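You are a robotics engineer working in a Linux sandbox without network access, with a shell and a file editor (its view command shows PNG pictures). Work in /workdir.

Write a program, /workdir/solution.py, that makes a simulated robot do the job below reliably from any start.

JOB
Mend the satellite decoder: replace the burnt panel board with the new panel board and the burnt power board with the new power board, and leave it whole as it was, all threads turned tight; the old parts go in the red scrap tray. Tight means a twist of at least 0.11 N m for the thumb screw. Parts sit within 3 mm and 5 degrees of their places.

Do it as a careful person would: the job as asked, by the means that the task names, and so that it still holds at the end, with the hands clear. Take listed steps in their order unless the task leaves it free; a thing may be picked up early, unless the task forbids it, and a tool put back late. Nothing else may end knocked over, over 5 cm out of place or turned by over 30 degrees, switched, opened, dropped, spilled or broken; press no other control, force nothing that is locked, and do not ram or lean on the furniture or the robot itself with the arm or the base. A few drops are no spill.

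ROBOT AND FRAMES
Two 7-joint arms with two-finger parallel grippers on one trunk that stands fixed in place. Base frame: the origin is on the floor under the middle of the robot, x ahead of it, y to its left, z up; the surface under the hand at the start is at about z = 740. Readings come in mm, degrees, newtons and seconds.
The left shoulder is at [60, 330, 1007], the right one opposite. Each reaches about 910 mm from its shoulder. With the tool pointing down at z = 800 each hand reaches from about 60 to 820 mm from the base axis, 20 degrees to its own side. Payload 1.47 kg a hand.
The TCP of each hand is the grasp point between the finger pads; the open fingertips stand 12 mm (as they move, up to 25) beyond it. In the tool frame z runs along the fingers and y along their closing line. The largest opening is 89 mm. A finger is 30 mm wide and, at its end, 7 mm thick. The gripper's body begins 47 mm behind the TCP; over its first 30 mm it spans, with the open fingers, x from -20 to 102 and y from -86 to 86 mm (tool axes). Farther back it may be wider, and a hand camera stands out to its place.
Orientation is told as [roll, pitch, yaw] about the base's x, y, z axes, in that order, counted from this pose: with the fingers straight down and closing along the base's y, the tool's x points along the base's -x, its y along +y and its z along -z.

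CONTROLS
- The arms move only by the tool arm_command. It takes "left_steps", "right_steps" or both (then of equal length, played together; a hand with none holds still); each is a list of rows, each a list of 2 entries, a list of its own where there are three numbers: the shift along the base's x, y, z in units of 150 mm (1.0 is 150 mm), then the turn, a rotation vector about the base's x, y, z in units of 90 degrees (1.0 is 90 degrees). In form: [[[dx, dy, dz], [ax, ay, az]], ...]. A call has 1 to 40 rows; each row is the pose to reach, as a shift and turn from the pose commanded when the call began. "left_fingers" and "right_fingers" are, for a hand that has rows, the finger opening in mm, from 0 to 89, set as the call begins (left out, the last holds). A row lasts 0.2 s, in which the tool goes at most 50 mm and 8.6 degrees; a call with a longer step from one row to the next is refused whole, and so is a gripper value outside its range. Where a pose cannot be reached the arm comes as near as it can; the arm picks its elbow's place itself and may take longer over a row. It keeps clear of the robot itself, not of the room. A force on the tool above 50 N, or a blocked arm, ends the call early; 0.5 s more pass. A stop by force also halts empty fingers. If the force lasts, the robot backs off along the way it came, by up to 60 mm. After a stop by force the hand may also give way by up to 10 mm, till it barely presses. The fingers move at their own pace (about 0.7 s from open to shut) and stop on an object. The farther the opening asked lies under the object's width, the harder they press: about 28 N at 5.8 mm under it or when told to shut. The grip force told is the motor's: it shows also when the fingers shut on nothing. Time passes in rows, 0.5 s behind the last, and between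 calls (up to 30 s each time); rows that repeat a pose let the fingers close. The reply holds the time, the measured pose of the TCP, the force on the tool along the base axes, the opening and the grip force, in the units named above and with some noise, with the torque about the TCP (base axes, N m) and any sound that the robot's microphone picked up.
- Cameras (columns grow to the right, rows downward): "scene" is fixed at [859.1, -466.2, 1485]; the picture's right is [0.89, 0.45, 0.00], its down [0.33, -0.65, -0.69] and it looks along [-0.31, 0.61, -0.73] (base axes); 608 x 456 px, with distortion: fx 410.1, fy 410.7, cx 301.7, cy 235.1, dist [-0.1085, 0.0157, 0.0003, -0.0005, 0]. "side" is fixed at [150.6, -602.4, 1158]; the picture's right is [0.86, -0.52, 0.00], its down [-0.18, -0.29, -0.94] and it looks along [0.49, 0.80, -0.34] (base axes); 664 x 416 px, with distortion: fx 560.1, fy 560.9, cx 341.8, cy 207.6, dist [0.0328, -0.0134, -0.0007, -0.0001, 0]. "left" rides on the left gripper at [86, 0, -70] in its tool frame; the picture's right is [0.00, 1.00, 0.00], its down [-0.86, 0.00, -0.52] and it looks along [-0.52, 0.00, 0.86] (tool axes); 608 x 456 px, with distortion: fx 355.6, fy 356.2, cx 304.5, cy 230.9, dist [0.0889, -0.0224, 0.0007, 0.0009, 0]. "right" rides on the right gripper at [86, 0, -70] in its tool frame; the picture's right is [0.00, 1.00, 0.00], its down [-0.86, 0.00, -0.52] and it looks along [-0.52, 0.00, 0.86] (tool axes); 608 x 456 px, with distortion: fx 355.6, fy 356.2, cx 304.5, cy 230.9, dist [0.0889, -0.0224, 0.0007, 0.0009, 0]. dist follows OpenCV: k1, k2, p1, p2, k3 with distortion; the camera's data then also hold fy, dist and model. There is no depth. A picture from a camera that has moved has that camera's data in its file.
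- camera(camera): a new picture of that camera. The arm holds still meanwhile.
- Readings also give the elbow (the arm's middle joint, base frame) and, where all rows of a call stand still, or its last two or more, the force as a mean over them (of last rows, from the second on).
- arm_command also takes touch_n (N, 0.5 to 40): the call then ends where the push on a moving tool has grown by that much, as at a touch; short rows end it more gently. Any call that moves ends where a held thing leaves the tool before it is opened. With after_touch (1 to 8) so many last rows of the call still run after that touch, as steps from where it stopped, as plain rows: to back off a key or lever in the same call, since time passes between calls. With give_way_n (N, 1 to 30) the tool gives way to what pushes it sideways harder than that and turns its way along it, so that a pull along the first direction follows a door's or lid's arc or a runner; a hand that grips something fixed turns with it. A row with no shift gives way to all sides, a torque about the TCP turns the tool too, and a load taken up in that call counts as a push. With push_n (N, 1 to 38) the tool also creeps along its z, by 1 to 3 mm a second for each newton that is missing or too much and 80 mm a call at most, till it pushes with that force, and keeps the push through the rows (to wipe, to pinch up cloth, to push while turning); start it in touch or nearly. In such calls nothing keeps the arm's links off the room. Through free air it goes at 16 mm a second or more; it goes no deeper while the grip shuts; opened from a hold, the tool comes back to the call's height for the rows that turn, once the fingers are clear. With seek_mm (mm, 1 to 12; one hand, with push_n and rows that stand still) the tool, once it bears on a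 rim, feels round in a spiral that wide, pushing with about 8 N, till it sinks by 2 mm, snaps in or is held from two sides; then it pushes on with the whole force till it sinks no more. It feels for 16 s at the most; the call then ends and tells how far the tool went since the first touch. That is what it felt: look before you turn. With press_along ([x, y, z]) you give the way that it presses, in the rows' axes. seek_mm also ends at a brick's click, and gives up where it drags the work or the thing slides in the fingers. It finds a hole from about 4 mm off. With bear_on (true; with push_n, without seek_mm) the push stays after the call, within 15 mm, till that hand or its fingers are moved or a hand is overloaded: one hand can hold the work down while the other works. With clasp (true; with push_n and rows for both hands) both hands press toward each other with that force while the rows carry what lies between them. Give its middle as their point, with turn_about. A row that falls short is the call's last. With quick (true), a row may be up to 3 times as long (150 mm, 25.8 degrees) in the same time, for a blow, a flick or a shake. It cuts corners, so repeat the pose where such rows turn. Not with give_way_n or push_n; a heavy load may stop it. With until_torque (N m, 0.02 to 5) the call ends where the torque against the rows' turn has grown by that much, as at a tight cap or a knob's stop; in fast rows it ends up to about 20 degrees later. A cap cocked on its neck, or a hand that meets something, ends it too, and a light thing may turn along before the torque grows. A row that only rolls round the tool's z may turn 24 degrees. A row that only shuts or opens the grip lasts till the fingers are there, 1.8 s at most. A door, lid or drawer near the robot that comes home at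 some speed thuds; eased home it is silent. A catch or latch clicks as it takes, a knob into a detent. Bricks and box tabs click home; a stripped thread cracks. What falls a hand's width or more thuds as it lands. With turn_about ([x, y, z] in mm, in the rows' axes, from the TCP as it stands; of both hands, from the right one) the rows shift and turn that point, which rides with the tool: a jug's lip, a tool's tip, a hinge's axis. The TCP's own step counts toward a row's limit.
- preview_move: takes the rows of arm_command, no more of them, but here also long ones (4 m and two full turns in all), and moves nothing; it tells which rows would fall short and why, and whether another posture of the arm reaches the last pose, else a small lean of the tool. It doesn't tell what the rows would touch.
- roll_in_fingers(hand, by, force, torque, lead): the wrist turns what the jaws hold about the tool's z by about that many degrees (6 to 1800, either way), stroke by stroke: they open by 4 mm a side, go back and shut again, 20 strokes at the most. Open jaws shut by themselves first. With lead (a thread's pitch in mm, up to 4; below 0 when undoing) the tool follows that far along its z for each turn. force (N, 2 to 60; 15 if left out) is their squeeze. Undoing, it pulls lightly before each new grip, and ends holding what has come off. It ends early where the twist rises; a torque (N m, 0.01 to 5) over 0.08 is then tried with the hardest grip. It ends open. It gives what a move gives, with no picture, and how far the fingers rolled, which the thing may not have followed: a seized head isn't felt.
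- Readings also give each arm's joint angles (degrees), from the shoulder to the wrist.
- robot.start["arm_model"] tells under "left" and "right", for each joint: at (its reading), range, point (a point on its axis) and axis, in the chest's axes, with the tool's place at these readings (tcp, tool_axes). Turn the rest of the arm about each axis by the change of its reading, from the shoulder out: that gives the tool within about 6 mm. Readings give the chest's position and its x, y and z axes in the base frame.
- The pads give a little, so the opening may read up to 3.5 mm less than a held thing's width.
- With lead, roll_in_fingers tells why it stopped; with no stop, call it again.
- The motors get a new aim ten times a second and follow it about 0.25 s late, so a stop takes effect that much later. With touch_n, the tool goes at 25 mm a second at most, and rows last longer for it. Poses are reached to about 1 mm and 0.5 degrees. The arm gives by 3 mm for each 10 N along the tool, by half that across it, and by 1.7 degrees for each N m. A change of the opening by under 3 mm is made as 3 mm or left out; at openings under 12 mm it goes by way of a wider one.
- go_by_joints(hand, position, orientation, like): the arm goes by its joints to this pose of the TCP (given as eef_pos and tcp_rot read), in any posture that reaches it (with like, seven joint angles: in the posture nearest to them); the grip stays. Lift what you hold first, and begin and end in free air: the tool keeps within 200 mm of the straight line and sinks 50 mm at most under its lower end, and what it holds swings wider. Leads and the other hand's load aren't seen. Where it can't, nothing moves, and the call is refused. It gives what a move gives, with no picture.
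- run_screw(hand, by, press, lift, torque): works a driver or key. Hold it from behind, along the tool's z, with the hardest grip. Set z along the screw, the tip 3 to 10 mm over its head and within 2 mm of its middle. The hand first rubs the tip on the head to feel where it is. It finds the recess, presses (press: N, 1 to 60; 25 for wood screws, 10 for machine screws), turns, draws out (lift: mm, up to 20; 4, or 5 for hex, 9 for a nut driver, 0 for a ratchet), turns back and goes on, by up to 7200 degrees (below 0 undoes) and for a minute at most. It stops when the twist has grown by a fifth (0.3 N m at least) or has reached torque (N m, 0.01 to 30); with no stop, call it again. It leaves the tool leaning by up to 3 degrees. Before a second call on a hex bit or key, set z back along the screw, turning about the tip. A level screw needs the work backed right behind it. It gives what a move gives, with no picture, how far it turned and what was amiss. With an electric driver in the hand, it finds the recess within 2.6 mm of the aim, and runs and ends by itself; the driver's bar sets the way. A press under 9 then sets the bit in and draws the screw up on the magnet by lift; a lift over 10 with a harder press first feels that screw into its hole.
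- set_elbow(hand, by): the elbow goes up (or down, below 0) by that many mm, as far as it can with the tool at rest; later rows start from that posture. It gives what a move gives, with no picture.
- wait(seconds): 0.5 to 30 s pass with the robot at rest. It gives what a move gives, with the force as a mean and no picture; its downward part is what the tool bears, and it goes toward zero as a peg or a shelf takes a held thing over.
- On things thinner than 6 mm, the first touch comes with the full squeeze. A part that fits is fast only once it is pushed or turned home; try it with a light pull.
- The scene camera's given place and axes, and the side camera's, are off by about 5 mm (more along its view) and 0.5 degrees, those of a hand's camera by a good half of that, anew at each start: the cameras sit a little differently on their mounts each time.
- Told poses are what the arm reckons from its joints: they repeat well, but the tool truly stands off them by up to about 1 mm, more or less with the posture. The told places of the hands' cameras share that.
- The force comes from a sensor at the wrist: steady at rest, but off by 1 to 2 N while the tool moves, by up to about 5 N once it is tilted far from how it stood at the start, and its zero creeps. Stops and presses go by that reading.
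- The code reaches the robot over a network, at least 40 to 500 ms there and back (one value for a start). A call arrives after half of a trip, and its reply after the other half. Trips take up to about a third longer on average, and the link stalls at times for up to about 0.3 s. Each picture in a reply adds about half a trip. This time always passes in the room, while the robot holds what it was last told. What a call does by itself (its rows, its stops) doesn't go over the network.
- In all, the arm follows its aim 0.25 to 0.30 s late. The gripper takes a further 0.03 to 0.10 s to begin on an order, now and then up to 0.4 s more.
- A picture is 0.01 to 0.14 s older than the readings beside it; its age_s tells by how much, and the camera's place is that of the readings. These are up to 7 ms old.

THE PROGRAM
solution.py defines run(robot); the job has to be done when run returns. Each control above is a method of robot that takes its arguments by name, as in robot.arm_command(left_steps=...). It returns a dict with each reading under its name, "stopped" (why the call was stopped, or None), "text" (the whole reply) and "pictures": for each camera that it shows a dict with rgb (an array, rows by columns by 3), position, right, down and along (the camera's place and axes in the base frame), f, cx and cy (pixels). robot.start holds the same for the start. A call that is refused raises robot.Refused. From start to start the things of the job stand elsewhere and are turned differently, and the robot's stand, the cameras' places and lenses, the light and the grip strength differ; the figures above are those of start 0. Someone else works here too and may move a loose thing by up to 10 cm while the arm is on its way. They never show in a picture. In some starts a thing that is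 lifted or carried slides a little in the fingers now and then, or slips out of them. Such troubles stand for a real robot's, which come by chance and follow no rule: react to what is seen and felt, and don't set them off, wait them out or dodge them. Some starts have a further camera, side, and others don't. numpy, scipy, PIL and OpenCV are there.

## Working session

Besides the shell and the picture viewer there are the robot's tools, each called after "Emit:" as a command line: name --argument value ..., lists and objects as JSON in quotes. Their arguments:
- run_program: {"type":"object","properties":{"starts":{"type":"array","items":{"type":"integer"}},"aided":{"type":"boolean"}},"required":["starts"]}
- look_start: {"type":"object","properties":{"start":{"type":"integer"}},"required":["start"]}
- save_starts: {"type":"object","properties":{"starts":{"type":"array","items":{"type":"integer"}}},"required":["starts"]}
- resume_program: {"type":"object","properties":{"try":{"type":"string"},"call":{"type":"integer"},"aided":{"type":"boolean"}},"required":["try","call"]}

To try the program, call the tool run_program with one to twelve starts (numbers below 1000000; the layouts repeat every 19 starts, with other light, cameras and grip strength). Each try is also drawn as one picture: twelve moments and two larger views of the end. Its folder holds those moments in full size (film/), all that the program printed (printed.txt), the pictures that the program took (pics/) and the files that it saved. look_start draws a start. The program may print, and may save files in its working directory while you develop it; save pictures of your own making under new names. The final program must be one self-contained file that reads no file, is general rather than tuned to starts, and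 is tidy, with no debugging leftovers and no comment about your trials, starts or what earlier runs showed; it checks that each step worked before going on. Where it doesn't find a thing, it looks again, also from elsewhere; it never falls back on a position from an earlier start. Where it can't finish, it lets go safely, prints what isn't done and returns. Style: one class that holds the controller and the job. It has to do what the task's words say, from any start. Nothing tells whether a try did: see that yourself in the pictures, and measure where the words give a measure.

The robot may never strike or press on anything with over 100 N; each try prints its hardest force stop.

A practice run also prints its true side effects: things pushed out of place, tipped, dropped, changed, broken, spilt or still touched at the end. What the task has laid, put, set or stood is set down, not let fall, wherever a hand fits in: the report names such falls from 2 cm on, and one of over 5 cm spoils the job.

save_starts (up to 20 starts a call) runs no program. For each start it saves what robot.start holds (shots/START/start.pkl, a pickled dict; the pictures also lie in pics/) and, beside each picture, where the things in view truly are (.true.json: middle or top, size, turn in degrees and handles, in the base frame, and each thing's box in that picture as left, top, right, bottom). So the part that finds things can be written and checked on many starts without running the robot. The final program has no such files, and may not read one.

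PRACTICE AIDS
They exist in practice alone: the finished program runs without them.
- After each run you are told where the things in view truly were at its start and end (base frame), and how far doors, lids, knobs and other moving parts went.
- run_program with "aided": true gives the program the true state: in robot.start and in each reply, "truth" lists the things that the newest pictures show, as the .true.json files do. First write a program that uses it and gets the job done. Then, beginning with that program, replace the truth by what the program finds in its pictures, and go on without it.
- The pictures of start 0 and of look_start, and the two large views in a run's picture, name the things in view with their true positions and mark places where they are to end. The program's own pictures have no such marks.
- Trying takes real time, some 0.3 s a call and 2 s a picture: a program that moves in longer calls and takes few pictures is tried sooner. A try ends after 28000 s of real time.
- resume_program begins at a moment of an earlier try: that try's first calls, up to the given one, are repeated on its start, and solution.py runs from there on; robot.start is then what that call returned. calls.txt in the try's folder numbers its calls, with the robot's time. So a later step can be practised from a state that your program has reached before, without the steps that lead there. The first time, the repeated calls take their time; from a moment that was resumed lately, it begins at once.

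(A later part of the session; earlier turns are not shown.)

```bash
cd /workdir && cat src/b_vision.py
```

```text
# ---------------------------------------------------------------- measuring

# How far a fit may shift and turn a thing, along and about three axes.
FIXED = (1e-4,) * 6
FLAT = (20, 20, 0.03, 0.02, 0.02, 10)
MEASURED = (0.01,) * 6
KNOWN = (0.5, 0.5, 0.3, 0.1, 0.1, 0.2)
BRUSHED = (1.5, 1.5, 0.3, 0.1, 0.1, 1)
SETTLED = (1.5, 1.5, 1, 0.5, 0.5, 0.5)
NUDGED = (20, 20, 0.5, 0.2, 0.2, 10)
LOOSE = (20, 20, 3, 2, 2, 10)
FREE = (20, 20, 20, 15, 15, 15)
PINCHED = (5, 0.4, 5, 0.5, 5, 0.5)
SAME_ARM = (0.25, 0.25, 0.25, 0.025, 0.025, 0.025)
OTHER_ARM = (2, 2, 2, 0.3, 0.3, 0.3)
MOUNTED = (5, 5, 5, 0.4, 0.4, 0.4)
REACHES = (20, 14, 9, 6, 4, 2.5, 1.5, 1.5, 1.5)  # how far a fit looks for edges, stage by stage
CAMERA = shift(86.3, 0, -70) @ turn(y=-31.1) @ turn(z=90)


def sight(point, distance, yaw, lean=0.0):
    """The pose of a tool whose camera sees a point from this distance, clear of the fingers."""
    return shift(*point) @ turn(z=yaw) @ turn(y=-lean) @ DOWN @ shift(*-apply(CAMERA, (0, -distance / 6, distance)))


def gripper(opening):
    """The gripper's body and its fingers in the tool frame, with a little to spare."""
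    tip, inner = 24.3 - 12.3 * (opening / 89) ** 3, opening / 2 - 1
    boxes = [("any", -24, 104, -inner - 46, inner + 46, -130, -45)]
    for side in (1, -1):
        boxes += [("any", -17, 17, side * inner, side * (inner + 8), tip - 42, tip + 1),
                  ("any", -17, 17, side * inner, side * (inner + 14), tip - 42, tip - 7),
                  ("any", -19, 19, side * inner, side * (inner + 22), tip - 60, tip - 38),
                  ("any", -19, 19, side * inner, side * (inner + 36), tip - 75, tip - 48)]
    return shape(*boxes)


def white_balance(rgb):
    """Gains that take a camera's colour cast away, from a picture that shows mostly the table."""
    pixels = cv2.blur(rgb, (5, 5))[::6, ::6].reshape(-1, 3) + 1.0
    red, green, blue = pixels.T
    pixels = pixels[(red > 1.15 * blue) & (red > 0.95 * green) & (red < 1.6 * green) & (pixels.max(1) < 250)]
    pixels = pixels[pixels[:, 1] >= np.median(pixels[:, 1])]
    gains = PAINTS["table"][0] / np.median(pixels / pixels[:, 1:2], 0)
    return gains / gains[1]


def view_of(picture, gains, mount, opening):
    eye = shift(*picture["position"])
    eye[:3, :3] = Rotation.from_matrix(np.c_[picture["right"], picture["down"], picture["along"]]).as_matrix()
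    view = SimpleNamespace(image=(picture["rgb"] * gains).astype(np.float32), eye=eye @ mount, slack=FIXED,
                           focal=np.array([picture["f"], picture.get("fy", picture["f"])]),
                           centre=np.array([picture["cx"], picture["cy"]]), dist=picture.get("dist", np.zeros(5)))
    clear = np.ones(view.image.shape[:2], np.uint8)
    for corners in gripper(opening).corners[1:]:
        pixels = project(view, apply(eye @ inverse(CAMERA), corners))[0]
        cv2.fillConvexPoly(clear, cv2.convexHull(pixels.astype(np.int32)), 0)
    view.open = cv2.erode(clear, np.ones((9, 9))).astype(np.float32)
    return view


def project(view, points):
    """Pixels and depths of points in the base frame."""
    local = apply(inverse(view.eye), points)
    depth = np.maximum(local[..., 2], 1.0)
    x, y = local[..., 0] / depth, local[..., 1] / depth
    k1, k2, p1, p2, k3 = view.dist
    r = np.minimum(x * x + y * y, 1.5)
    gain = 1 + r * (k1 + r * (k2 + r * k3))
    bent = np.stack([x * gain + 2 * p1 * x * y + p2 * (r + 2 * x * x),
                     y * gain + p1 * (r + 2 * y * y) + 2 * p2 * x * y], -1)
    return np.clip(bent * view.focal + view.centre, -9999, 9999), depth


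def sample(image, pixels):
    if not pixels.size:
        return np.zeros(pixels.shape[:2])
    return cv2.remap(image, pixels.astype(np.float32), None, cv2.INTER_LINEAR)


def cast(origin, targets, things):
    """The paint that each ray meets first, and where (1 is at its target)."""
    ahead, _, up = (targets - origin).T
    on_the_table = origin[..., 0] + ahead * (origin[..., 2] - TABLE) / np.maximum(-up, 1e-6) > TABLE_EDGE
    nearest, paint = np.full(len(targets), np.inf), np.where(on_the_table, PAINT["table"], PAINT["any"])
    for thing in things:
        back = inverse(thing.pose)
        start = apply(back, origin)[..., None, :]
        way = apply(back, targets)[:, None] - start + 1e-9
        a, b = (thing.shape.low - start) / way, (thing.shape.high - start) / way
        enter, leave = np.minimum(a, b).max(2), np.maximum(a, b).min(2)
        enter[(enter > leave) | (enter < 0)] = np.inf
        closer = enter.min(1) < nearest
        nearest[closer] = enter.min(1)[closer]
        paint[closer] = thing.shape.paint[enter.argmin(1)][closer]
    return paint, nearest


def blocked(body, pose, things):
    """How likely a body that comes down to about this pose is held up by one of the things, from 0 to 1."""
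    shares = np.array(list(product(np.linspace(0, 1, 12), np.linspace(0, 1, 4), (0, 1))))[:, None]
    points = apply(pose, body.low + shares * (body.high - body.low)).reshape(-1, 3)
    misses = np.array(list(product((-1.2, 0, 1.2), (-1.2, 0, 1.2), [0])))
    points = (points[points[:, 2] < TABLE + 62] + misses[:, None]).reshape(-1, 3)
    depths = 100 - 100 * cast(points + (0, 0, 100), points, things)[1].reshape(len(misses), -1)
    return np.clip((depths.max(1, initial=0) - 1) / 5, 0, 1).mean()


def outline(view, thing, things):
    """Points of a thing's edges at which the view shows one paint next to another."""
    eye = view.eye[:3, 3]
    points = apply(thing.pose, thing.shape.points)
    ways = thing.shape.ways @ thing.pose[:3, :3].T
    pixels, depth = project(view, points)
    keep = sample(view.open, pixels[None])[0] > 0.99
    slant = length(np.cross(ways, unit(points - eye)), axis=1)
    keep &= (slant > 0.25) & (slant * thing.shape.sizes * view.focal[0] / depth > 3.5)
    keep &= cast(eye, points, things)[1] > 1 - 0.3 / depth
    points, ways, depth = points[keep], ways[keep], depth[keep]
    across = unit(np.cross(ways, points - eye))
    step = across * (depth / view.focal[0])[:, None]
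    far_a, a, b, far_b = (cast(eye, points + k * step, things)[0] for k in (1.5, 0.1, -0.1, -1.5))
    keep = (a != b) & (a == far_a) & (b == far_b) & (a != PAINT["any"]) & (b != PAINT["any"])
    tone = np.array([np.log(colour) - np.log(colour).mean() + bright for colour, bright in PAINTS.values()])
    back = inverse(thing.pose)
    return SimpleNamespace(points=apply(back, points[keep]), ways=ways[keep] @ back[:3, :3].T,
                           across=across[keep] @ back[:3, :3].T, contrast=unit(tone[a[keep]] - tone[b[keep]]),
                           fine=(a[keep] == PAINT["slot"]) | (b[keep] == PAINT["slot"]),
                           dull=thing.shape.paint[0] == PAINT["brown"])


def edge_gaps(view, pose, edges, reach):
    """How many pixels each edge lies beside its place, how that changes per mm, and which were found."""
    points = apply(pose, edges.points)
    pixels, depth = project(view, points)
    slopes = np.stack([project(view, points + 0.01 * axis)[0] - pixels for axis in np.eye(3)], 1) / 0.01
    along = unit(np.einsum("ni,nij->nj", edges.ways @ pose[:3, :3].T, slopes) + 1e-9)
    normal = along[:, ::-1] * (1, -1)
    normal *= np.sign(np.einsum("ni,nij,nj->n", edges.across @ pose[:3, :3].T, slopes, normal))[:, None]
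    span = np.maximum(reach * view.focal[0] / depth, 3.0)
    steps = np.linspace(-1.4, 1.4, 43)
    line = pixels[:, None] + steps[:, None] * (span[:, None] * normal)[:, None]
    colours = sum(sample(view.image, line + k * along[:, None]) for k in (-2, -1, 0, 1, 2)) / 5
    if reach > 2 or edges.dull:
        colours = 100 * np.log(colours + 15)  # so that edges in shadow count as much as lit ones
    rise = 7.5 * ndimage.gaussian_filter1d(np.einsum("nsc,nc->ns", colours, edges.contrast), 3, order=1)
    rise *= sample(view.open, line) > 0.99
    before, here, after = rise[:, 5:-7], rise[:, 6:-6], rise[:, 7:-5]
    peaks = here * (here > before) * (here >= after) * (before != 0) * (after != 0)
    best = np.arange(len(points)), (peaks * (1 - 0.5 * steps[6:-6] ** 2)).argmax(1)
    between = 0.5 * (after[best] - before[best]) / np.maximum(2 * here[best] - before[best] - after[best], 1e-6)
    gaps = (steps[6:-6][best[1]] + np.clip(between, -1, 1) * (steps[1] - steps[0])) * span
    found = (peaks[best] > 2.5) & (~edges.fine | (reach < 3))
    return gaps, np.einsum("nij,nj->ni", slopes, normal), found, span


def leverage(frame, points, slopes):
    """Pixels per mm and per degree when the points move with a frame, along and about its axes."""
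    slopes = slopes @ frame[:3, :3]
    return np.hstack([slopes, np.radians(np.cross(apply(inverse(frame), points), slopes))])


def model(body, pose, slack=FIXED, axes=np.eye(4)):
    return SimpleNamespace(shape=body, pose=pose, slack=slack, axes=axes_of(axes), score=0.0)


def fit(views, things, reaches=REACHES[1:], mount_slack=FIXED):
    """Move things and cameras, each within its slack, till the things' edges lie on the pictures'.

    Sets pose and score (the share of its edges that was found) of each thing and returns the
    correction of the mount that all the views have in common.
    """
    movers = [*things, *views]
    slack = np.concatenate([mover.slack for mover in movers] + [np.broadcast_to(mount_slack, 6)])
    moved, mount, edges = np.zeros(len(slack)), np.eye(4), {}
    for stage, reach in enumerate(reaches):
        rows, gaps, spans = [np.zeros((0, len(slack)))], [[]], [[]]
        hits = [[] for _ in things]
        frames = [shift(*thing.pose[:3, 3]) @ thing.axes for thing in things]
        for (v, view), (t, thing) in product(enumerate(views, len(things)), enumerate(things)):
            if thing.slack is FIXED:
                continue
            if stage % 3 == 0:
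                edges[v, t] = outline(view, thing, things)
            if not len(edges[v, t].points):
                continue
            gap, slopes, found, span = edge_gaps(view, thing.pose, edges[v, t], reach)
            hits[t] += list((found * np.where(np.abs(gap) < 0.4 * span, 1, 0.5))[~edges[v, t].fine])
            points = apply(thing.pose, edges[v, t].points[found])
            row = np.zeros((len(points), len(slack)))
            row[:, 6 * t:6 * t + 6] = leverage(frames[t], points, slopes[found])
            row[:, 6 * v:6 * v + 6] = row[:, -6:] = -leverage(view.eye, points, slopes[found])
            rows.append(row)
            gaps.append(gap[found])
            spans.append(span[found])
        rows, gaps, spans = np.vstack(rows), np.concatenate(gaps), np.concatenate(spans)
        change = np.zeros(len(slack))
        for width in (1, 0.5, 0.25, 0.15, 0.12):
            weighted = rows.T / (1 + ((gaps - rows @ change) / (width * spans)) ** 2) ** 2
            change = np.linalg.solve(weighted @ rows + np.diag(slack ** -2.0), weighted @ gaps - moved / slack ** 2)
        moved += change
        steps = [shift(*part[:3]) @ turn(*part[3:]) for part in change.reshape(-1, 6)]
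        mount = mount @ steps[-1]
        for thing, frame, step, hit in zip(things, frames, steps, hits):
            thing.pose = frame @ step @ inverse(frame) @ thing.pose
            thing.score = sum(hit) / max(len(hit), 16)
        for view, step in zip(views, steps[len(things):]):
            view.eye = view.eye @ steps[-1] @ step
    return mount


def by_its_slots(view, pose):
    """The pose of the cover, moved by whole slots till all the slots of its vent lie on dark lines."""
    pixels = project(view, apply(pose, [(x, 0, 59) for x in range(-75, 76, 3)]))[0]
    light = np.log(sample(view.image, pixels[None])[0].sum(1) + 15)
    dark = np.minimum(light[:-1:2], light[2::2]) - light[1::2]
    return pose @ shift(6 * np.convolve(np.clip(dark, 0, 0.1), np.ones(15), "valid").argmax() - 30)


# ---------------------------------------------------------------- finding

CELL = 3
CELLS = np.mgrid[150:880:CELL, -540:690:CELL].transpose(1, 2, 0).astype(float)


def painted(view, paint):
    """How surely each pixel of a view shows this paint, from 0 to 1."""
    red, green, blue = np.moveaxis(cv2.GaussianBlur(view.image, (0, 0), 1) + 2, 2, 0)
    warm, cool, light = np.log(red / green), np.log(blue / green), green / np.percentile(green, 80)
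    masks = {"table": (np.abs(warm - 0.13) < 0.065) & (np.abs(cool + 0.37) < 0.11) & (light > 0.3),
             "grey": (np.abs(warm) < 0.1) & (np.abs(cool + 0.04) < 0.14) & (light < 1.1),
             "green": (warm < -0.25) & (cool < -0.25),
             "yellow": (np.abs(warm - 0.12) < 0.12) & (cool < -0.52),
             "blue": cool > 0.2,
             "red": warm > 0.55,
             "brown": (np.abs(warm - 0.24) < 0.21) & (warm - cool > 0.13) & (light < 0.62)}
    masks["mixed"] = ~masks["table"] & ~masks["red"]
    mask = masks[paint].astype(np.float32)
    if paint == "brown":  # only its specks of solder tell a burnt board from a shadow on the table
        specks = (blue > 1.2 * ndimage.grey_opening(blue, 7) + 6) & (cv2.blur(mask, (15, 15)) > 0.62)
        mask = ndimage.grey_closing(mask, 9) * np.where(ndimage.distance_transform_edt(~specks) < 18, 1, 0.45)
    return mask


def plan(views, paint, height):
    """A map of the table at a height: 1 where the views show the paint, -1 where not, 0 where unseen."""
    votes, seen = 0, 0
    for view in views:
        pixels = project(view, np.insert(CELLS, 2, TABLE + height, 2))[0]
        votes += sample(view.open * (2 * painted(view, paint) - 1), pixels)
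        seen += sample(view.open, pixels)
    return votes / np.maximum(seen, 1)


def area(body, pose, margin=0.0, cells=CELLS):
    """The cells of a map that lie under a body or within a margin of it."""
    corners = (apply(pose, body.corners.reshape(-1, 3))[:, :2] - cells[0, 0]) / CELL
    mask = np.zeros(cells.shape[:2], np.uint8)
    hull = cv2.convexHull(np.round(corners[:, ::-1]).astype(np.int32))
    cv2.polylines(cv2.fillConvexPoly(mask, hull, 1), [hull], True, 1, max(round(2 * margin / CELL), 1))
    return mask > 0


def mean_under(values, body, pose, inner=None, outer=0.0):
    """For a body put at each cell of a map, the map's mean under it, or between two margins round it."""
    reach = CELL * int((length(body.corners, axis=2).max() + length(pose[:2, 3]) + outer) / CELL + 1)
    cells = np.mgrid[-reach:reach + 1:CELL, -reach:reach + 1:CELL].transpose(1, 2, 0)
    stencil = area(body, pose, outer, cells)
    if inner is not None:
        stencil &= ~area(body, pose, inner, cells)
    return cv2.filter2D(values.astype(np.float32), -1, stencil / stencil.sum(), borderType=cv2.BORDER_REPLICATE)


def candidates(views, item, elsewhere):
    """Poses at which a patch of the item's paint and size lies, the likeliest first."""
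    found = []
    for rest in item.rests:
        middle = middle_of(item, rest)
        rest = floating(item, shift(*-middle) @ rest, 0)
        paint = np.where(elsewhere, -0.5, plan(views, item.paint, middle_of(item, rest)[2] - TABLE))
        poses = [turn(z=yaw) @ rest for yaw in range(0, 180, 6)]
        matches = np.array([mean_under(paint, item.shape, pose) - mean_under(paint, item.shape, pose, 3, 18)
                            for pose in poses])
        best = matches.max(0)
        for _ in range(3):
            cell = np.unravel_index(best.argmax(), best.shape)
            if best[cell] > 0.5:
                found.append((best[cell], shift(*CELLS[cell]) @ poses[matches.argmax(0)[cell]]))
            best[length(CELLS - CELLS[cell], axis=2) < 90] = 0
    return [pose for _, pose in sorted(found, key=lambda match: -match[0])]


def speckle(view, item, pose):
    """How much contrast the view shows at those of an item's marks that face it."""
    patch = np.array(list(product(np.linspace(-1, 1, 7), repeat=2))) * item.mark_size @ view.eye[:3, :2].T
    marks, values = apply(pose, item.marks), [0.0]
    for mark in marks[cast(view.eye[:3, 3], marks, [model(shape(item.shape.boxes[0]), pose)])[1] > 0.999]:
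        pixels = project(view, mark + patch)[0][None]
        if sample(view.open, pixels).min() > 0.99:
            values.append(np.log(sample(view.image, pixels)[0] + 5).std(0).max())
    return np.mean(values)


def perched(view, item, pose, scenery):
    """A pose on the table, or those higher up that look the same where something else stands there."""
    middle = middle_of(item, pose)
    if cast(middle + (0, 0, 100), middle[None], scenery)[1] == np.inf:
        return [pose]
    ray = view.eye[:3, 3] - middle
    return [shift(*ray * height / ray[2]) @ pose for height in (0, 8, 16, 28, 40)]


def recognise(views, item, poses, scenery=()):
    """The model that fits the views best, of those that start from these poses, either way round."""
    things, poses = [], [higher for pose in poses for higher in perched(views[0], item, pose, scenery)]
    for pose, yaw in product(poses, (0, 180)):
        middle = shift(*middle_of(item, pose))
        pose = middle @ turn(z=yaw) @ inverse(middle) @ pose
        loose = model(item.shape, pose, LOOSE if len(views) == 1 else FREE)
        fit(views, [loose, *scenery])
        level = shift(*loose.pose[:2, 3], pose[2, 3]) @ turn(z=yaw_of(loose.pose @ inverse(pose))) @ axes_of(pose)
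        flat = model(item.shape, level, FLAT)
        fit(views, [flat, *scenery], REACHES[4:])
        thing = flat if item.level or flat.score > loose.score - 0.05 else loose
        points = apply(thing.pose, item.shape.points)
        buried = np.mean(cast(points + (0, 0, 100), points, scenery)[1] < 0.99) > 0.3
        thing.score = 0 if buried else max(flat.score, loose.score)
        things.append(thing)
    best = max(thing.score for thing in things)
    return max((thing for thing in things if thing.score > best - 0.15),
               key=lambda thing: thing.score + 2 * np.mean([speckle(view, item, thing.pose) for view in views]))


def face_of(board):
    """Points on a board and just beside it, with weights that set the board's mean against its surroundings'."""
    low, high = board.shape.low[0], board.shape.high[0]
    rows = [[a - 6, *np.linspace(a + 3, b - 3, int((b - a) / 8)), b + 6] if b - a > 2 else [b]
            for a, b in zip(low, high)]
    points = np.array([point for point in product(*rows) if np.abs(point[:2]).max() > 15])  # parts hide the middle
    on = ((points >= low) & (points <= high)).all(1)
    return points, np.where(on, 1 / on.sum(), -0.5 / (~on).sum())


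def votes_for(views, paint, points, scenery):
    """Whether the views show a paint at these points, from -1 to 1; at most 0 where the scenery has that paint."""
    votes, seen = -0.5, 1
    for view in views:
        pixels = project(view, points)[0]
        behind, depth = np.reshape(cast(view.eye[:3, 3], points.reshape(-1, 3), scenery), (2, *pixels.shape[:2]))
        visible = sample(view.open, pixels) * (depth > 0.985)
        votes += visible * (np.where(behind == PAINT[paint], 1, 2) * sample(painted(view, paint), pixels) - 1)
        seen += visible
    return votes / seen


def strewn(views, board, near, scenery):
    """Poses round a point, however tilted, at which a board covers a patch of its paint in all the views."""
    space = np.mgrid[-120:120:CELL, -120:120:CELL, -3:87:CELL].transpose(1, 2, 3, 0) + (*near[:2], TABLE)
    votes = votes_for(views, board.paint, space.reshape(len(space), -1, 3), scenery).reshape(space.shape[:3])
    votes, (points, weights) = ndimage.gaussian_filter(votes, 0.7), face_of(board)

    def match(guesses):
        turned = Rotation.from_euler("xyz", guesses[:, 3:], degrees=True).as_matrix() @ apply(board.rests[0], points).T
        cells = (turned + (guesses[:, :3] - space[0, 0, 0])[..., None]).swapaxes(0, 1) / CELL
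        tilts = length(guesses[:, 3:5], axis=1)
        return ndimage.map_coordinates(votes, cells, order=1, cval=-0.5) @ weights - tilts / 600

    random = np.random.default_rng(0)
    places = random.choice(space.reshape(-1, 3)[np.argsort(votes, None)[-6000:]], 20000)
    guesses = np.c_[places, random.normal(0, (35, 15, 360), places.shape)]
    guesses = guesses[np.argsort(match(guesses))[-400:]]
    for scale in np.linspace(1.5, 0.2, 80):
        tries = guesses + scale * random.normal(0, (3, 3, 3, 8, 4, 3), guesses.shape)
        guesses = np.where((match(tries) > match(guesses))[:, None], tries, guesses)
    matches = match(guesses)
    for _ in range(3):
        *place, roll, pitch, yaw = guesses[matches.argmax()]
        matches[length(guesses[:, :3] - place, axis=1) < 25] -= 1
        yield shift(*place) @ turn(z=yaw) @ turn(y=pitch) @ turn(x=roll) @ board.rests[0]


def recognise_fallen(views, board, poses, scenery):
    """The model of a board, lying any way up, that best fits the views by its edges, its paint and its marks."""
    tilted, level = [*poses, *strewn(views, board, poses[0][:3, 3], scenery)], candidates(views, board, False)[:2]
    flips, (points, weights) = [turn(*flip) for flip in 180 * np.eye(4, 3)], face_of(board)
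    things = [model(board.shape, pose @ flip, FREE) for pose, flip in product(tilted, flips)]
    things += [model(board.shape, floating(board, pose @ flip, 0), FLAT) for pose, flip in product(level, flips)]
    for thing in things:
        fit(views, [thing, *scenery], REACHES[2:])
    votes = votes_for(views, board.paint, np.array([apply(thing.pose, points) for thing in things]), scenery)
    for thing, paint in zip(things, votes @ weights):
        marks = np.mean([speckle(view, board, thing.pose) for view in views])
        thing.score = (thing.score + paint) / 2 + marks - (0.15 if thing.slack is FREE else 0.1)
    return max(things, key=lambda thing: thing.score)
```

```bash
cd /workdir && ls; ls dev; ls runs 2>/dev/null | tail; W=170 dev/lg 041_start76 120 175
```

```text
build.py
dev
list_truth.py
pics
runs
shots
solution.py
src
src_023
src_028
src_031
src_037
src_041
start0
v
ba.py
base.py
cases.py
e1.py
e10.py
e11.py
e12.py
e13.py
e14.py
e2.py
e3.py
e4.py
e5.py
e6.py
e7.py
e8.py
e9.py
ed.py
lg
m.py
maps.pkl
plug.py
q3.py
rel.py
rel2.py
rep.py
show.py
slips
t.py
t1.py
t10.py
t11.py
t2.py
t20.py
t21.py
t22.py
t23.py
t24.py
t25.py
t26.py
t27.py
t28.py
t29.py
t3.py
t30
t30.py
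t31.py
t32.py
t33.py
t34.py
t4.py
t5.py
t6.py
t7.py
t8.py
t9.py
t9b.py
u.py
vt.py
wrap.py
x1.py
x2.py
x3.py
x4.py
x5.py
x6.py
zoom.py
039_start72
040_start68
041_start65
041_start66
041_start71
041_start72
041_start73
041_start74
041_start75
041_start76
 fit confirm 0.98 [421.8 -19. 740.4] yaw -89.9 tilt [0.2 0. ] moved [-0.5 -0.3 0.6] [0.1 0.2 0. ]
121 t323 pick>move r 375.9 -19.9 844.8 | 0 0 -90 F -0.3 -0.4 -0.4 Tz 0.0 w 12.8 0 q 5 -45 
122 t326 pick>feel r 374.8 -19.2 799.5 | 0 0 -90 F -0.2 -0.1 -0.6 Tz 0.0 w 12.8 0 q 5 -44 
123 t327 take_hold>set_fingers r 375.1 -19.1 799.7 | 0 0 -90 F -0.8 -0.3 -0.5 Tz 0.02 w 2.5 25 q 5 -44 
 T burnt panel board [(372, -20, 765, -90, 1)]
124 t329 take_out>move r 374.8 -19.0 811.7 | 0 0 -90 F -0.2 -0.2 -1.0 Tz -0.01 w 2.5 24 q 5 -44 
 T burnt panel board [(372, -20, 777, -90, 0)]
125 t331 carry>move r 374.8 -19.1 843.8 | 0 0 -90 F -0.2 -0.3 -0.9 Tz 0.0 w 2.5 25 q 5 -44 
 T burnt panel board [(372, -20, 809, -90, 1)]
126 t334 carry_along>carry r 307.3 -19.1 813.6 | 0 0 -90 F 0.0 -0.1 -0.6 Tz 0.0 w 2.5 25 q 9 -38 
 T burnt panel board [(304, -20, 779, -90, 0)]
127 t339 carry_along>carry r 306.7 -208.9 813.7 | 0 0 -90 F -0.2 0.1 -0.7 Tz 0.0 w 2.5 25 q -9 -60 
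 T burnt panel board [(304, -210, 779, -90, 0)]
128 t340 carry>move r 306.6 -209.2 819.3 | 0 0 -90 F -0.4 0.0 -0.9 Tz 0.0 w 2.5 24 q -8 -60 
 T burnt panel board [(304, -210, 785, -90, 0)]
129 t343 scrap>carry r 495.3 -163.4 843.9 | 0 0 -38 F 0.0 -0.2 -0.5 Tz 0.0 w 0.0 23 q -15 -124 stopped in row 11 (right hand): the held thing left the tool; the commanded
 T burnt panel board [(454, -194, 744, -25, 90)]
!!!!! 129 RuntimeError('the right hand has no proper hold of the burnt panel board')
===== draw the hands clear 129
130 t344 clear_hands>set_fingers l 472.8 392.2 1107.5 | 0 18 45 F -0.1 -0.1 0.0 Tz 0.01 w 14.0 0 q -9 -149 
131 t346 let_go>set_fingers r 495.3 -163.5 843.8 | 0 0 -38 F -0.2 -0.2 -0.6 Tz 0.0 w 12.8 0 q -15 -124 
132 t347 rise>move r 495.4 -163.3 890.1 | 0 0 -38 F -0.4 -0.2 -0.7 Tz 0.0 w 12.8 0 q -15 -122 
133 t349 travel>swing r 471.5 -392.0 1107.1 | 0 18 -45 F -0.5 -0.4 -1.0 Tz -0.03 w 12.8 0 q -8 -148 
===== put the burnt panel board in the tray 133
134 t351 travel>swing r 634.4 -94.9 994.5 | 0 0 -60 F 0.3 -0.7 -0.6 Tz 0.0 w 12.8 0 q 1 -98 
135 t353 look>set_fingers r 634.0 -95.0 994.6 | 0 0 -60 F -0.4 -0.2 -0.5 Tz 0.0 w 88.5 0 q 1 -97 
 recognise scrap tray 1 1s 0.90 0.00 [ 653.2 -126.6 740. ] yaw 11.4 tilt [ 0. -0.]
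137 t357 travel>swing r 493.0 -163.6 905.9 | 0 0 -15 F -0.2 0.0 -0.1 Tz 0.0 w 88.5 0 q 2 -144 
139 t362 travel>swing r 496.3 -164.4 905.6 | 0 0 135 F -0.2 -0.3 -0.8 Tz 0.0 w 88.5 0 q -2 66 
141 t365 travel>swing r 496.5 -162.2 905.9 | 0 0 -135 F 0.0 -0.2 -0.7 Tz 0.0 w 88.5 0 q 1 -24 
 recognise burnt panel board 3 5s 1.07 0.35 [ 454.1 -193.6 740.8] yaw -25.9 tilt [-90. 0.]
143 t374 travel>swing r 452.1 -192.9 895.7 | 0 0 -15 F -0.1 -0.2 -0.7 Tz 0.0 w 88.5 0 q 0 -146 
145 t380 travel>swing r 454.8 -194.6 895.2 | 0 0 135 F -0.2 -0.3 -0.6 Tz 0.0 w 88.5 0 q 9 63 
147 t383 travel>swing r 455.2 -192.7 895.6 | 0 0 -135 F 0.1 -0.1 -0.7 Tz 0.0 w 88.5 0 q 6 -26 
 recognise burnt panel board 3 5s 1.12 0.39 [ 454.3 -193.6 740.8] yaw -26.0 tilt [-90. 0.]
149 t394 travel>swing r 413.7 -173.4 890.0 | 0 0 -26 F 0.1 -0.2 -0.9 Tz 0.0 w 88.5 0 q 2 -130 
 fit confirm 0.96 [ 454.4 -193.6 741.5] yaw -25.9 tilt [-90.6 -0.1] moved [ 0.1 -0.7 0. ] [-0.6 -0.1 -0.1]
 fit confirm 0.97 [ 454.2 -193.5 741.5] yaw -26.0 tilt [-90.6 -0.1] moved [-0.2 -0.1 0. ] [-0. 0.1 -0. ]
151 t396 pick>move r 414.2 -173.6 808.0 | 0 0 -26 F 0.0 -0.4 -0.6 Tz 0.0 w 37.5 0 q 2 -130 
152 t400 pick>feel r 413.2 -173.2 764.6 | -1 0 -26 F -0.3 -0.7 0.5 Tz 0.0 w 37.2 0 q 2 -128 TOUCH
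153 t402 take_hold>set_fingers r 414.6 -172.3 767.1 | -1 0 -26 F -0.9 0.1 4.8 Tz 0.0 w 23.5 0 q 2 -128 
 T burnt panel board [(455, -193, 744, -26, 90)]
!!!!! 153 RuntimeError('the right hand has no proper hold of the burnt panel board')
===== draw the hands clear 153
154 t403 clear_hands>set_fingers l 472.1 392.4 1107.5 | 0 18 45 F -0.3 0.3 0.0 Tz 0.02 w 28.0 0 q -9 -149 
155 t405 let_go>set_fingers r 414.7 -172.4 767.4 | -1 0 -26 F -0.3 -0.4 -0.8 Tz 0.0 w 37.5 0 q 2 -129 
 T burnt panel board [(456, -193, 744, -27, 90)]
156 t407 rise>move r 412.8 -173.6 887.3 | -1 0 -26 F -0.2 -0.5 -1.2 Tz -0.01 w 37.5 0 q 3 -130 
157 t409 travel>swing r 471.5 -392.3 1107.2 | 0 18 -45 F -0.4 -0.1 -0.8 Tz -0.02 w 37.5 0 q -17 -149 
===== put the burnt panel board in the tray 157
158 t412 travel>swing r 634.6 -95.2 995.9 | 0 0 -60 F -0.2 -0.2 -0.8 Tz -0.01 w 37.5 0 q 1 -97 
159 t414 look>set_fingers r 634.7 -94.3 994.4 | 0 0 -60 F -0.2 -0.3 -0.6 Tz 0.0 w 88.8 0 q 1 -97 
 recognise scrap tray 1 1s 0.90 0.00 [ 653.4 -126.9 740. ] yaw 11.4 tilt [ 0. -0.]
161 t418 travel>swing r 453.4 -192.2 896.3 | 0 0 -15 F -0.2 -0.5 -0.4 Tz 0.0 w 88.8 0 q 5 -146 
163 t423 travel>swing r 455.7 -192.9 896.0 | 0 0 135 F -0.3 -0.2 -0.9 Tz 0.0 w 88.8 0 q 2 64 
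165 t426 travel>swing r 456.2 -190.5 895.8 | 0 0 -135 F -0.3 -0.3 -0.5 Tz -0.01 w 88.8 0 q -1 -26 
 recognise burnt panel board 3 6s 1.12 0.39 [ 455.8 -192.1 740.8] yaw -27.0 tilt [-90. 0.]
167 t438 travel>swing r 427.4 -177.5 890.6 | 0 0 -27 F -0.3 -0.4 -0.7 Tz 0.0 w 88.8 0 q -4 -130 
 fit confirm 0.97 [ 455.7 -191.9 741.4] yaw -26.9 tilt [-90.4 -0.2] moved [-0.2 -0.6 0.2] [-0.4 -0.1 -0.3]
 fit confirm 0.99 [ 455.5 -191.7 741.5] yaw -27.0 tilt [-90.5 -0.2] moved [-0.2 -0.1 0.1] [-0. 0.1 -0. ]
169 t440 pick>move r 426.4 -176.3 807.3 | 0 0 -27 F -0.4 -0.5 -1.0 Tz 0.0 w 37.5 0 q -4 -130 
170 t444 pick>feel r 427.4 -176.9 764.5 | -1 0 -27 F -0.4 -0.5 -0.1 Tz 0.01 w 37.5 0 q -3 -130 TOUCH
171 t445 take_hold>set_fingers r 428.3 -176.1 766.7 | -1 0 -27 F -0.7 0.1 4.3 Tz -0.01 w 22.8 0 q -3 -130 
 T burnt panel board [(456, -193, 744, -26, 90)]
!!!!! 171 RuntimeError('the right hand has no proper hold of the burnt panel board')
===== draw the hands clear 171
172 t446 clear_hands>set_fingers l 472.1 392.4 1107.5 | 0 18 45 F -0.1 0.4 -0.1 Tz 0.02 w 42.0 0 q -9 -149 
173 t448 let_go>set_fingers r 428.2 -176.2 766.9 | -1 0 -27 F -0.2 -0.3 -0.6 Tz 0.0 w 37.5 0 q -3 -130 
174 t450 rise>move r 427.6 -177.4 887.7 | -1 0 -27 F -0.4 -0.4 -0.7 Tz 0.0 w 37.5 0 q -3 -130 
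175 t452 travel>swing r 472.1 -392.7 1106.6 | 0 18 -45 F -0.2 -0.7 -0.7 Tz -0.03 w 37.5 0 q -22 -149 
===== put the burnt panel board in the tray 175
```

```bash
cd /workdir && cat dev/slips; ls runs/041_start76/*.pkl runs/041_start71/*.pkl runs/041_start65/*.pkl runs/041_start75/*.pkl | xargs -n1 | sed 's/runs.//' | tr '\n' ' '; cat dev/wrap.py; cat build.py
```

```text
#!/bin/bash
for f in "$@"; do for l in /workdir/runs/$f*/log.txt; do grep -q "held thing left" $l || continue; echo "== $(echo $l | cut -d/ -f4)"; awk '/^=====/{step=$0} /held thing left/{print step; print prev; print; n=4; next} n>0 && /^ +T/{print; next} /^[0-9]+ t/{prev=$0; n=0}' $l | sed -E 's/[a-z_]+>([a-z_]+>[a-z_]+ )/\1/; s/\.0([,)])/\1/g; s/  +/ /g; s/ F .* q [-0-9]+ [-0-9]+//; s/\((left|right) hand\).*measured one//' | cut -c1-150; done; done
041_start65/f_011.pkl 041_start65/f_019.pkl 041_start65/f_021.pkl 041_start65/f_032.pkl 041_start65/f_041.pkl 041_start65/f_043.pkl 041_start65/f_064.pkl 041_start65/f_085.pkl 041_start65/f_098.pkl 041_start65/f_100.pkl 041_start65/f_118.pkl 041_start65/f_120.pkl 041_start65/f_135.pkl 041_start65/f_139.pkl 041_start65/f_141.pkl 041_start65/f_152.pkl 041_start65/f_174.pkl 041_start65/f_176.pkl 041_start65/f_193.pkl 041_start65/f_195.pkl 041_start65/f_197.pkl 041_start65/f_206.pkl 041_start65/f_230.pkl 041_start65/f_232.pkl 041_start65/f_241.pkl 041_start65/f_243.pkl 041_start65/f_252.pkl 041_start65/f_254.pkl 041_start65/f_263.pkl 041_start65/f_265.pkl 041_start65/f_274.pkl 041_start65/f_276.pkl 041_start65/f_285.pkl 041_start65/f_287.pkl 041_start65/f_296.pkl 041_start65/f_298.pkl 041_start65/f_307.pkl 041_start65/f_309.pkl 041_start65/f_318.pkl 041_start65/f_320.pkl 041_start65/state_0.pkl 041_start65/state_115.pkl 041_start65/state_135.pkl 041_start65/state_167.pkl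 041_start65/state_186.pkl 041_start65/state_223.pkl 041_start65/state_235.pkl 041_start65/state_246.pkl 041_start65/state_257.pkl 041_start65/state_268.pkl 041_start65/state_279.pkl 041_start65/state_290.pkl 041_start65/state_301.pkl 041_start65/state_312.pkl 041_start65/state_32.pkl 041_start65/state_41.pkl 041_start65/state_9.pkl 041_start65/state_95.pkl 041_start71/f_011.pkl 041_start71/f_019.pkl 041_start71/f_021.pkl 041_start71/f_032.pkl 041_start71/f_041.pkl 041_start71/f_043.pkl 041_start71/f_064.pkl 041_start71/f_085.pkl 041_start71/f_096.pkl 041_start71/f_098.pkl 041_start71/f_116.pkl 041_start71/f_118.pkl 041_start71/f_135.pkl 041_start71/f_141.pkl 041_start71/f_147.pkl 041_start71/f_149.pkl 041_start71/f_159.pkl 041_start71/f_165.pkl 041_start71/f_167.pkl 041_start71/f_177.pkl 041_start71/f_183.pkl 041_start71/f_185.pkl 041_start71/f_195.pkl 041_start71/f_201.pkl 041_start71/f_203.pkl 041_start71/f_213.pkl 041_start71/f_219.pkl 041_start71/f_221.pkl 041_start71/f_235.pkl 041_start71/f_241.pkl 041_start71/f_244.pkl 041_start71/f_246.pkl 041_start71/f_248.pkl 041_start71/f_257.pkl 041_start71/f_279.pkl 041_start71/f_281.pkl 041_start71/f_283.pkl 041_start71/f_292.pkl 041_start71/f_314.pkl 041_start71/f_316.pkl 041_start71/f_325.pkl 041_start71/f_339.pkl 041_start71/f_342.pkl 041_start71/f_347.pkl 041_start71/f_352.pkl 041_start71/f_356.pkl 041_start71/f_358.pkl 041_start71/f_360.pkl 041_start71/f_368.pkl 041_start71/f_371.pkl 041_start71/f_378.pkl 041_start71/f_382.pkl 041_start71/f_384.pkl 041_start71/f_398.pkl 041_start71/f_401.pkl 041_start71/f_403.pkl 041_start71/f_423.pkl 041_start71/f_425.pkl 041_start71/f_446.pkl 041_start71/f_448.pkl 041_start71/f_457.pkl 041_start71/f_460.pkl 041_start71/f_465.pkl 041_start71/f_470.pkl 041_start71/f_473.pkl 041_start71/f_475.pkl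 041_start71/f_477.pkl 041_start71/f_485.pkl 041_start71/f_488.pkl 041_start71/f_491.pkl 041_start71/f_495.pkl 041_start71/f_500.pkl 041_start71/f_503.pkl 041_start71/f_523.pkl 041_start71/f_553.pkl 041_start71/f_564.pkl 041_start71/state_0.pkl 041_start71/state_113.pkl 041_start71/state_132.pkl 041_start71/state_156.pkl 041_start71/state_174.pkl 041_start71/state_192.pkl 041_start71/state_210.pkl 041_start71/state_232.pkl 041_start71/state_241.pkl 041_start71/state_272.pkl 041_start71/state_307.pkl 041_start71/state_32.pkl 041_start71/state_352.pkl 041_start71/state_378.pkl 041_start71/state_398.pkl 041_start71/state_41.pkl 041_start71/state_416.pkl 041_start71/state_439.pkl 041_start71/state_470.pkl 041_start71/state_500.pkl 041_start71/state_520.pkl 041_start71/state_540.pkl 041_start71/state_9.pkl 041_start71/state_93.pkl 041_start75/f_011.pkl 041_start75/f_019.pkl 041_start75/f_021.pkl 041_start75/f_032.pkl 041_start75/f_041.pkl 041_start75/f_043.pkl 041_start75/f_064.pkl 041_start75/f_085.pkl 041_start75/f_096.pkl 041_start75/f_098.pkl 041_start75/f_116.pkl 041_start75/f_118.pkl 041_start75/f_135.pkl 041_start75/f_141.pkl 041_start75/f_143.pkl 041_start75/f_157.pkl 041_start75/f_161.pkl 041_start75/f_163.pkl 041_start75/f_165.pkl 041_start75/f_176.pkl 041_start75/f_199.pkl 041_start75/f_201.pkl 041_start75/f_210.pkl 041_start75/f_234.pkl 041_start75/f_236.pkl 041_start75/f_254.pkl 041_start75/f_256.pkl 041_start75/f_265.pkl 041_start75/f_267.pkl 041_start75/f_276.pkl 041_start75/f_278.pkl 041_start75/f_287.pkl 041_start75/f_289.pkl 041_start75/f_298.pkl 041_start75/f_300.pkl 041_start75/f_309.pkl 041_start75/f_311.pkl 041_start75/f_320.pkl 041_start75/f_322.pkl 041_start75/f_331.pkl 041_start75/f_333.pkl 041_start75/f_342.pkl 041_start75/f_344.pkl 041_start75/state_0.pkl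 041_start75/state_113.pkl 041_start75/state_132.pkl 041_start75/state_157.pkl 041_start75/state_192.pkl 041_start75/state_227.pkl 041_start75/state_247.pkl 041_start75/state_259.pkl 041_start75/state_270.pkl 041_start75/state_281.pkl 041_start75/state_292.pkl 041_start75/state_303.pkl 041_start75/state_314.pkl 041_start75/state_32.pkl 041_start75/state_325.pkl 041_start75/state_336.pkl 041_start75/state_41.pkl 041_start75/state_9.pkl 041_start75/state_93.pkl 041_start76/f_011.pkl 041_start76/f_019.pkl 041_start76/f_021.pkl 041_start76/f_032.pkl 041_start76/f_041.pkl 041_start76/f_043.pkl 041_start76/f_064.pkl 041_start76/f_085.pkl 041_start76/f_098.pkl 041_start76/f_100.pkl 041_start76/f_118.pkl 041_start76/f_120.pkl 041_start76/f_136.pkl 041_start76/f_142.pkl 041_start76/f_148.pkl 041_start76/f_150.pkl 041_start76/f_160.pkl 041_start76/f_166.pkl 041_start76/f_168.pkl 041_start76/f_178.pkl 041_start76/f_184.pkl 041_start76/f_186.pkl 041_start76/f_196.pkl 041_start76/f_202.pkl 041_start76/f_204.pkl 041_start76/f_214.pkl 041_start76/f_220.pkl 041_start76/f_222.pkl 041_start76/f_232.pkl 041_start76/f_238.pkl 041_start76/f_240.pkl 041_start76/f_250.pkl 041_start76/f_256.pkl 041_start76/f_258.pkl 041_start76/f_268.pkl 041_start76/f_274.pkl 041_start76/f_276.pkl 041_start76/f_286.pkl 041_start76/f_292.pkl 041_start76/f_294.pkl 041_start76/f_304.pkl 041_start76/f_310.pkl 041_start76/f_312.pkl 041_start76/f_322.pkl 041_start76/f_328.pkl 041_start76/f_330.pkl 041_start76/state_0.pkl 041_start76/state_115.pkl 041_start76/state_133.pkl 041_start76/state_157.pkl 041_start76/state_175.pkl 041_start76/state_193.pkl 041_start76/state_211.pkl 041_start76/state_229.pkl 041_start76/state_247.pkl 041_start76/state_265.pkl 041_start76/state_283.pkl 041_start76/state_301.pkl 041_start76/state_319.pkl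 041_start76/state_32.pkl 041_start76/state_41.pkl 041_start76/state_9.pkl 041_start76/state_95.pkl 

# ======================= development wrapper =======================
import pickle, time, sys, base64, zlib, traceback
np.set_printoptions(precision=1, suppress=True, linewidth=200)
LOG = open("log.txt", "w")
def log(*a): print(*a, file=LOG, flush=True)
def desc(P): return f"{P[:3,3]} yaw {yaw_of(P):.1f} tilt {turn_of(turn(z=-yaw_of(P))@P)[:2]}"
def stack():
    f = sys._getframe(2); n = []
    while f and f.f_code.co_name != 'attempt':
        if f.f_code.co_name not in ('command', 'follow'): n.append(f.f_code.co_name)
        f = f.f_back
    return '>'.join(n[::-1][-3:])
class Spy:
    def __init__(s, r): s.r = r; s.start = r.start; s.Refused = r.Refused; s.n = FIRST; s.truth = {}
    mender = None; busy = False
    def drop(s, a):
        h = 'left' if 'left_steps' in a else 'right'; rows = a[h + '_steps']; item = s.mender.held.get(h); f = sys._getframe(); names = []
        while f: names.append(f.f_code.co_name); f = f.f_back
        if s.busy or item is None or len(rows) < 7 or 'clear_hands' in names or not {'carry', 'slide_cover'} & set(names): return False
        key = next((k for k in DROPS if k.replace('_', ' ') in item.name and DROPS[k] > 0), None)
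        if key is None or RNG.random() > (0.15 if 'hand_over' in names else 0.45 if key == 'cover' else 0.45): return False
        DROPS[key] -= 1; k = int(RNG.integers(1, len(rows))); s.busy = True
        if 'seat' in names and key != 'cover': k = max(k, int(RNG.integers(1, len(rows))))
        s.arm_command(**{h + '_steps': rows[:k]}); z = [[[0, 0, 0], [0, 0, 0]]]
        s.arm_command(**{h + '_steps': z * 3, h + '_fingers': item.grip.width + 10})
        s.arm_command(**{h + '_steps': [[[0, 0, 0.2], [0, 0, 0]]] * 2})
        s.dropped = s.arm_command(**{h + '_steps': z, h + '_fingers': item.grip.shut}); s.busy = False
        log('DROP', s.n, item.name, k, len(rows)); return True
    def __getattr__(s, name):
        def call(**a):
            if name == 'arm_command' and s.drop(a): return s.dropped
            try: o = getattr(s.r, name)(**a)
            except s.Refused as e: s.n += 1; log(s.n, stack(), 'REFUSED', e); raise
            s.n += 1
            if name == 'camera': log(s.n, 'pic', a['camera'])
            else:
                h = a.get('hand') or ('left' if 'left_steps' in a else 'right')
                extra = [l for l in o['text'].split('\n') if not l.startswith(('left_', 'right_', 'chest', 'clock', 'left joints', 'right joints', 'stopped', 'stops so'))]
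                st = (o['stopped'] or '').replace('the force on the tool changed by as much as was asked', 'TOUCH')
                log(s.n, f"t{o['clock']:.0f}", stack(), h[0], *o[h+'_eef_pos'], '|', *np.round(o[h+'_tcp_rot']).astype(int), 'F', *o[h+'_wrist_force'], 'Tz', o[h+'_wrist_torque'][2], 'w', o[h+'_grip_width'], round(o[h+'_grasp_force']), 'q', round(o[h+'_joint angles'][2]), round(o[h+'_joint angles'][6]), 'TOUCH' if 'TOUCH' in st else st[:200], *extra)
            t = o.get('truth') or []
            seen = {}
            for x in (t['things'] if isinstance(t, dict) else t):
                if x.get('centre'): seen.setdefault(x['name'], []).append((*x['centre'], x.get('yaw'), x.get('tilt')))
            for k, v in seen.items():
                if not set(v) <= s.truth.get(k, set()): log('      T', k, v); s.truth[k] = set(v)
            return o
        return call
def keep(kind, views, things):
    vs = [SimpleNamespace(**{**vars(v), 'image': np.clip(v.image, 0, 255).astype(np.uint8), 'open': v.open > .5}) for v in views]
    open(f'f_{SPY.n:03d}.pkl', 'wb').write(zlib.compress(pickle.dumps((kind, vs, things)), 1))
_fit, _recognise = fit, recognise
def fit(views, things, *a):
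    before = [t.pose.copy() for t in things]; eyes = [v.eye.copy() for v in views]
    m = _fit(views, things, *a); who = sys._getframe(1).f_code.co_name
    if 'recognise' not in who:
        for t, b in zip(things, before):
            t.before = b
            if t.slack is not FIXED: d = inverse(b) @ t.pose; log('   fit', who, f'{t.score:.2f}', desc(t.pose), 'moved', d[:3, 3], turn_of(d))
        for v, e in zip(views, eyes): v.before = e
        if who == 'calibrate': log('   mount', m[:3, 3], turn_of(m) * 10)
        if who == 'measure': log('   rel', desc(inverse(things[1].pose) @ things[0].pose))
        keep(who, views, things)
    return m
_fallen = recognise_fallen
def recognise_fallen(*a): return recognise(*a, f=_fallen)
def recognise(views, item, poses, *a, f=_recognise):
    t0 = time.process_time(); t = f(views, item, poses, *a); view = views[0]; t.starts = poses; t.scenery = a[0]
    log('   recognise', item.name, len(views), f'{time.process_time()-t0:.0f}s', t and (f'{t.score:.2f} {speckle(view, item, t.pose):.2f} ' + desc(t.pose)))
    keep(item.name, views, [t] if t else []); return t
class Stop(Exception): pass
class Dev(Mender):
    first = troubles = 0
    def steps(s): return super().steps()[s.first:LAST]
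    def attempt(s, name, *a):
        names = [x[0] for x in Mender.steps(s)]
        if name in names[:-1]:
            st = {k: v for k, v in vars(s).items() if k != 'robot'}; st['first'] = names.index(name); st['troubles'] = 0
            open(f'state_{SPY.n}.pkl', 'wb').write(zlib.compress(pickle.dumps(st), 1))
        log('=====', name, SPY.n)
        def action(*b):
            try: a[0](*b)
            except Exception as e: log('!!!!!', SPY.n, repr(e)); raise
        try: action(*a[1:]); ok = True
        except (RuntimeError, s.robot.Refused): ok = False
        s.troubles += not ok
        if s.troubles > TROUBLES: raise Stop
        return ok
def run(robot):
    global SPY
    SPY = Spy(robot)
    if STATE:
        m = Dev.__new__(Dev); vars(m).update(pickle.loads(zlib.decompress(base64.b64decode(STATE)))); m.robot = SPY
        fresh = Mender.__new__(Mender); arm_of_ = globals()['arm_of']; globals()['arm_of'] = lambda *a: None; Mender.__init__(fresh, SPY)
        for k, v in vars(fresh).items(): vars(m).setdefault(k, v)
        for old, new in zip(m.parts, fresh.parts):
            for k, v in vars(new).items():
                if k not in vars(old) or k not in ("pose", "view", "inside", "grip", "in_hand") and not (k == 'shape' and old is m.case): setattr(old, k, v)
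    else: m = Dev(SPY)
    SPY.mender = m; globals()['RNG'] = np.random.default_rng(int(abs(sum(robot.start['right_joint angles']) * 10 + sum(robot.start['left_eef_pos']) * 70)) + SEED)
    try: m.mend()
    except Stop: print('stopped')
    except Exception: log(traceback.format_exc()); print(traceback.format_exc()[-120:])
    print('clock', m.reading['clock'], 'calls', SPY.n)
"""build.py final | dev [troubles=N] [last=K] [resume=RUN:CALL]"""
import sys,glob,base64,pickle,zlib
src=''.join(open(f).read() for f in sorted(glob.glob('/workdir/src/*.py')))
if sys.argv[1]=='dev':
    o=dict(a.split('=') for a in sys.argv[2:]); st=None; first=0
    if 'resume' in o:
        r,first=o['resume'].split(':'); s=pickle.loads(zlib.decompress(open(f'/workdir/runs/{r}/state_{first}.pkl','rb').read()))
        for p in s['parts']: p.view=None
        s['reading']={k:v for k,v in s['reading'].items() if k not in('pictures','truth')}
        st=base64.b64encode(zlib.compress(pickle.dumps(s))).decode()
    src+=f"\nTROUBLES, LAST, FIRST = {o.get('troubles',99)}, {o.get('last')}, {first}\nSTATE = {st!r}\nSEED = {o.get('seed',0)}\nDROPS = { {k.split(':')[0]:int(k.split(':')[1]) for k in o.get('drop','').split(',') if k} }\n"+open('/workdir/dev/wrap.py').read()
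    if 'extra' in o: src+=open(o['extra']).read()
import dis,builtins
code=compile(src,'solution.py','exec'); G={}; import os; cwd=os.getcwd(); os.chdir('/tmp'); exec(code,G); os.chdir(cwd)
def walk(c):
    for i in dis.get_instructions(c):
        if i.opname=='LOAD_GLOBAL' and i.argval not in G and not hasattr(builtins,i.argval) and i.argval not in('SPY','RNG'): raise SystemExit(f'UNDEFINED {i.argval} in {c.co_name}')
    for k in c.co_consts:
        if hasattr(k,'co_code'): walk(k)
walk(code); import re
for n in set(re.findall(r'self\.(\w+)\(',src)):
    if not hasattr(G['Mender'],n): raise SystemExit('UNDEFINED self.'+n)
pass; open('/workdir/solution.py','w').write(src)
```

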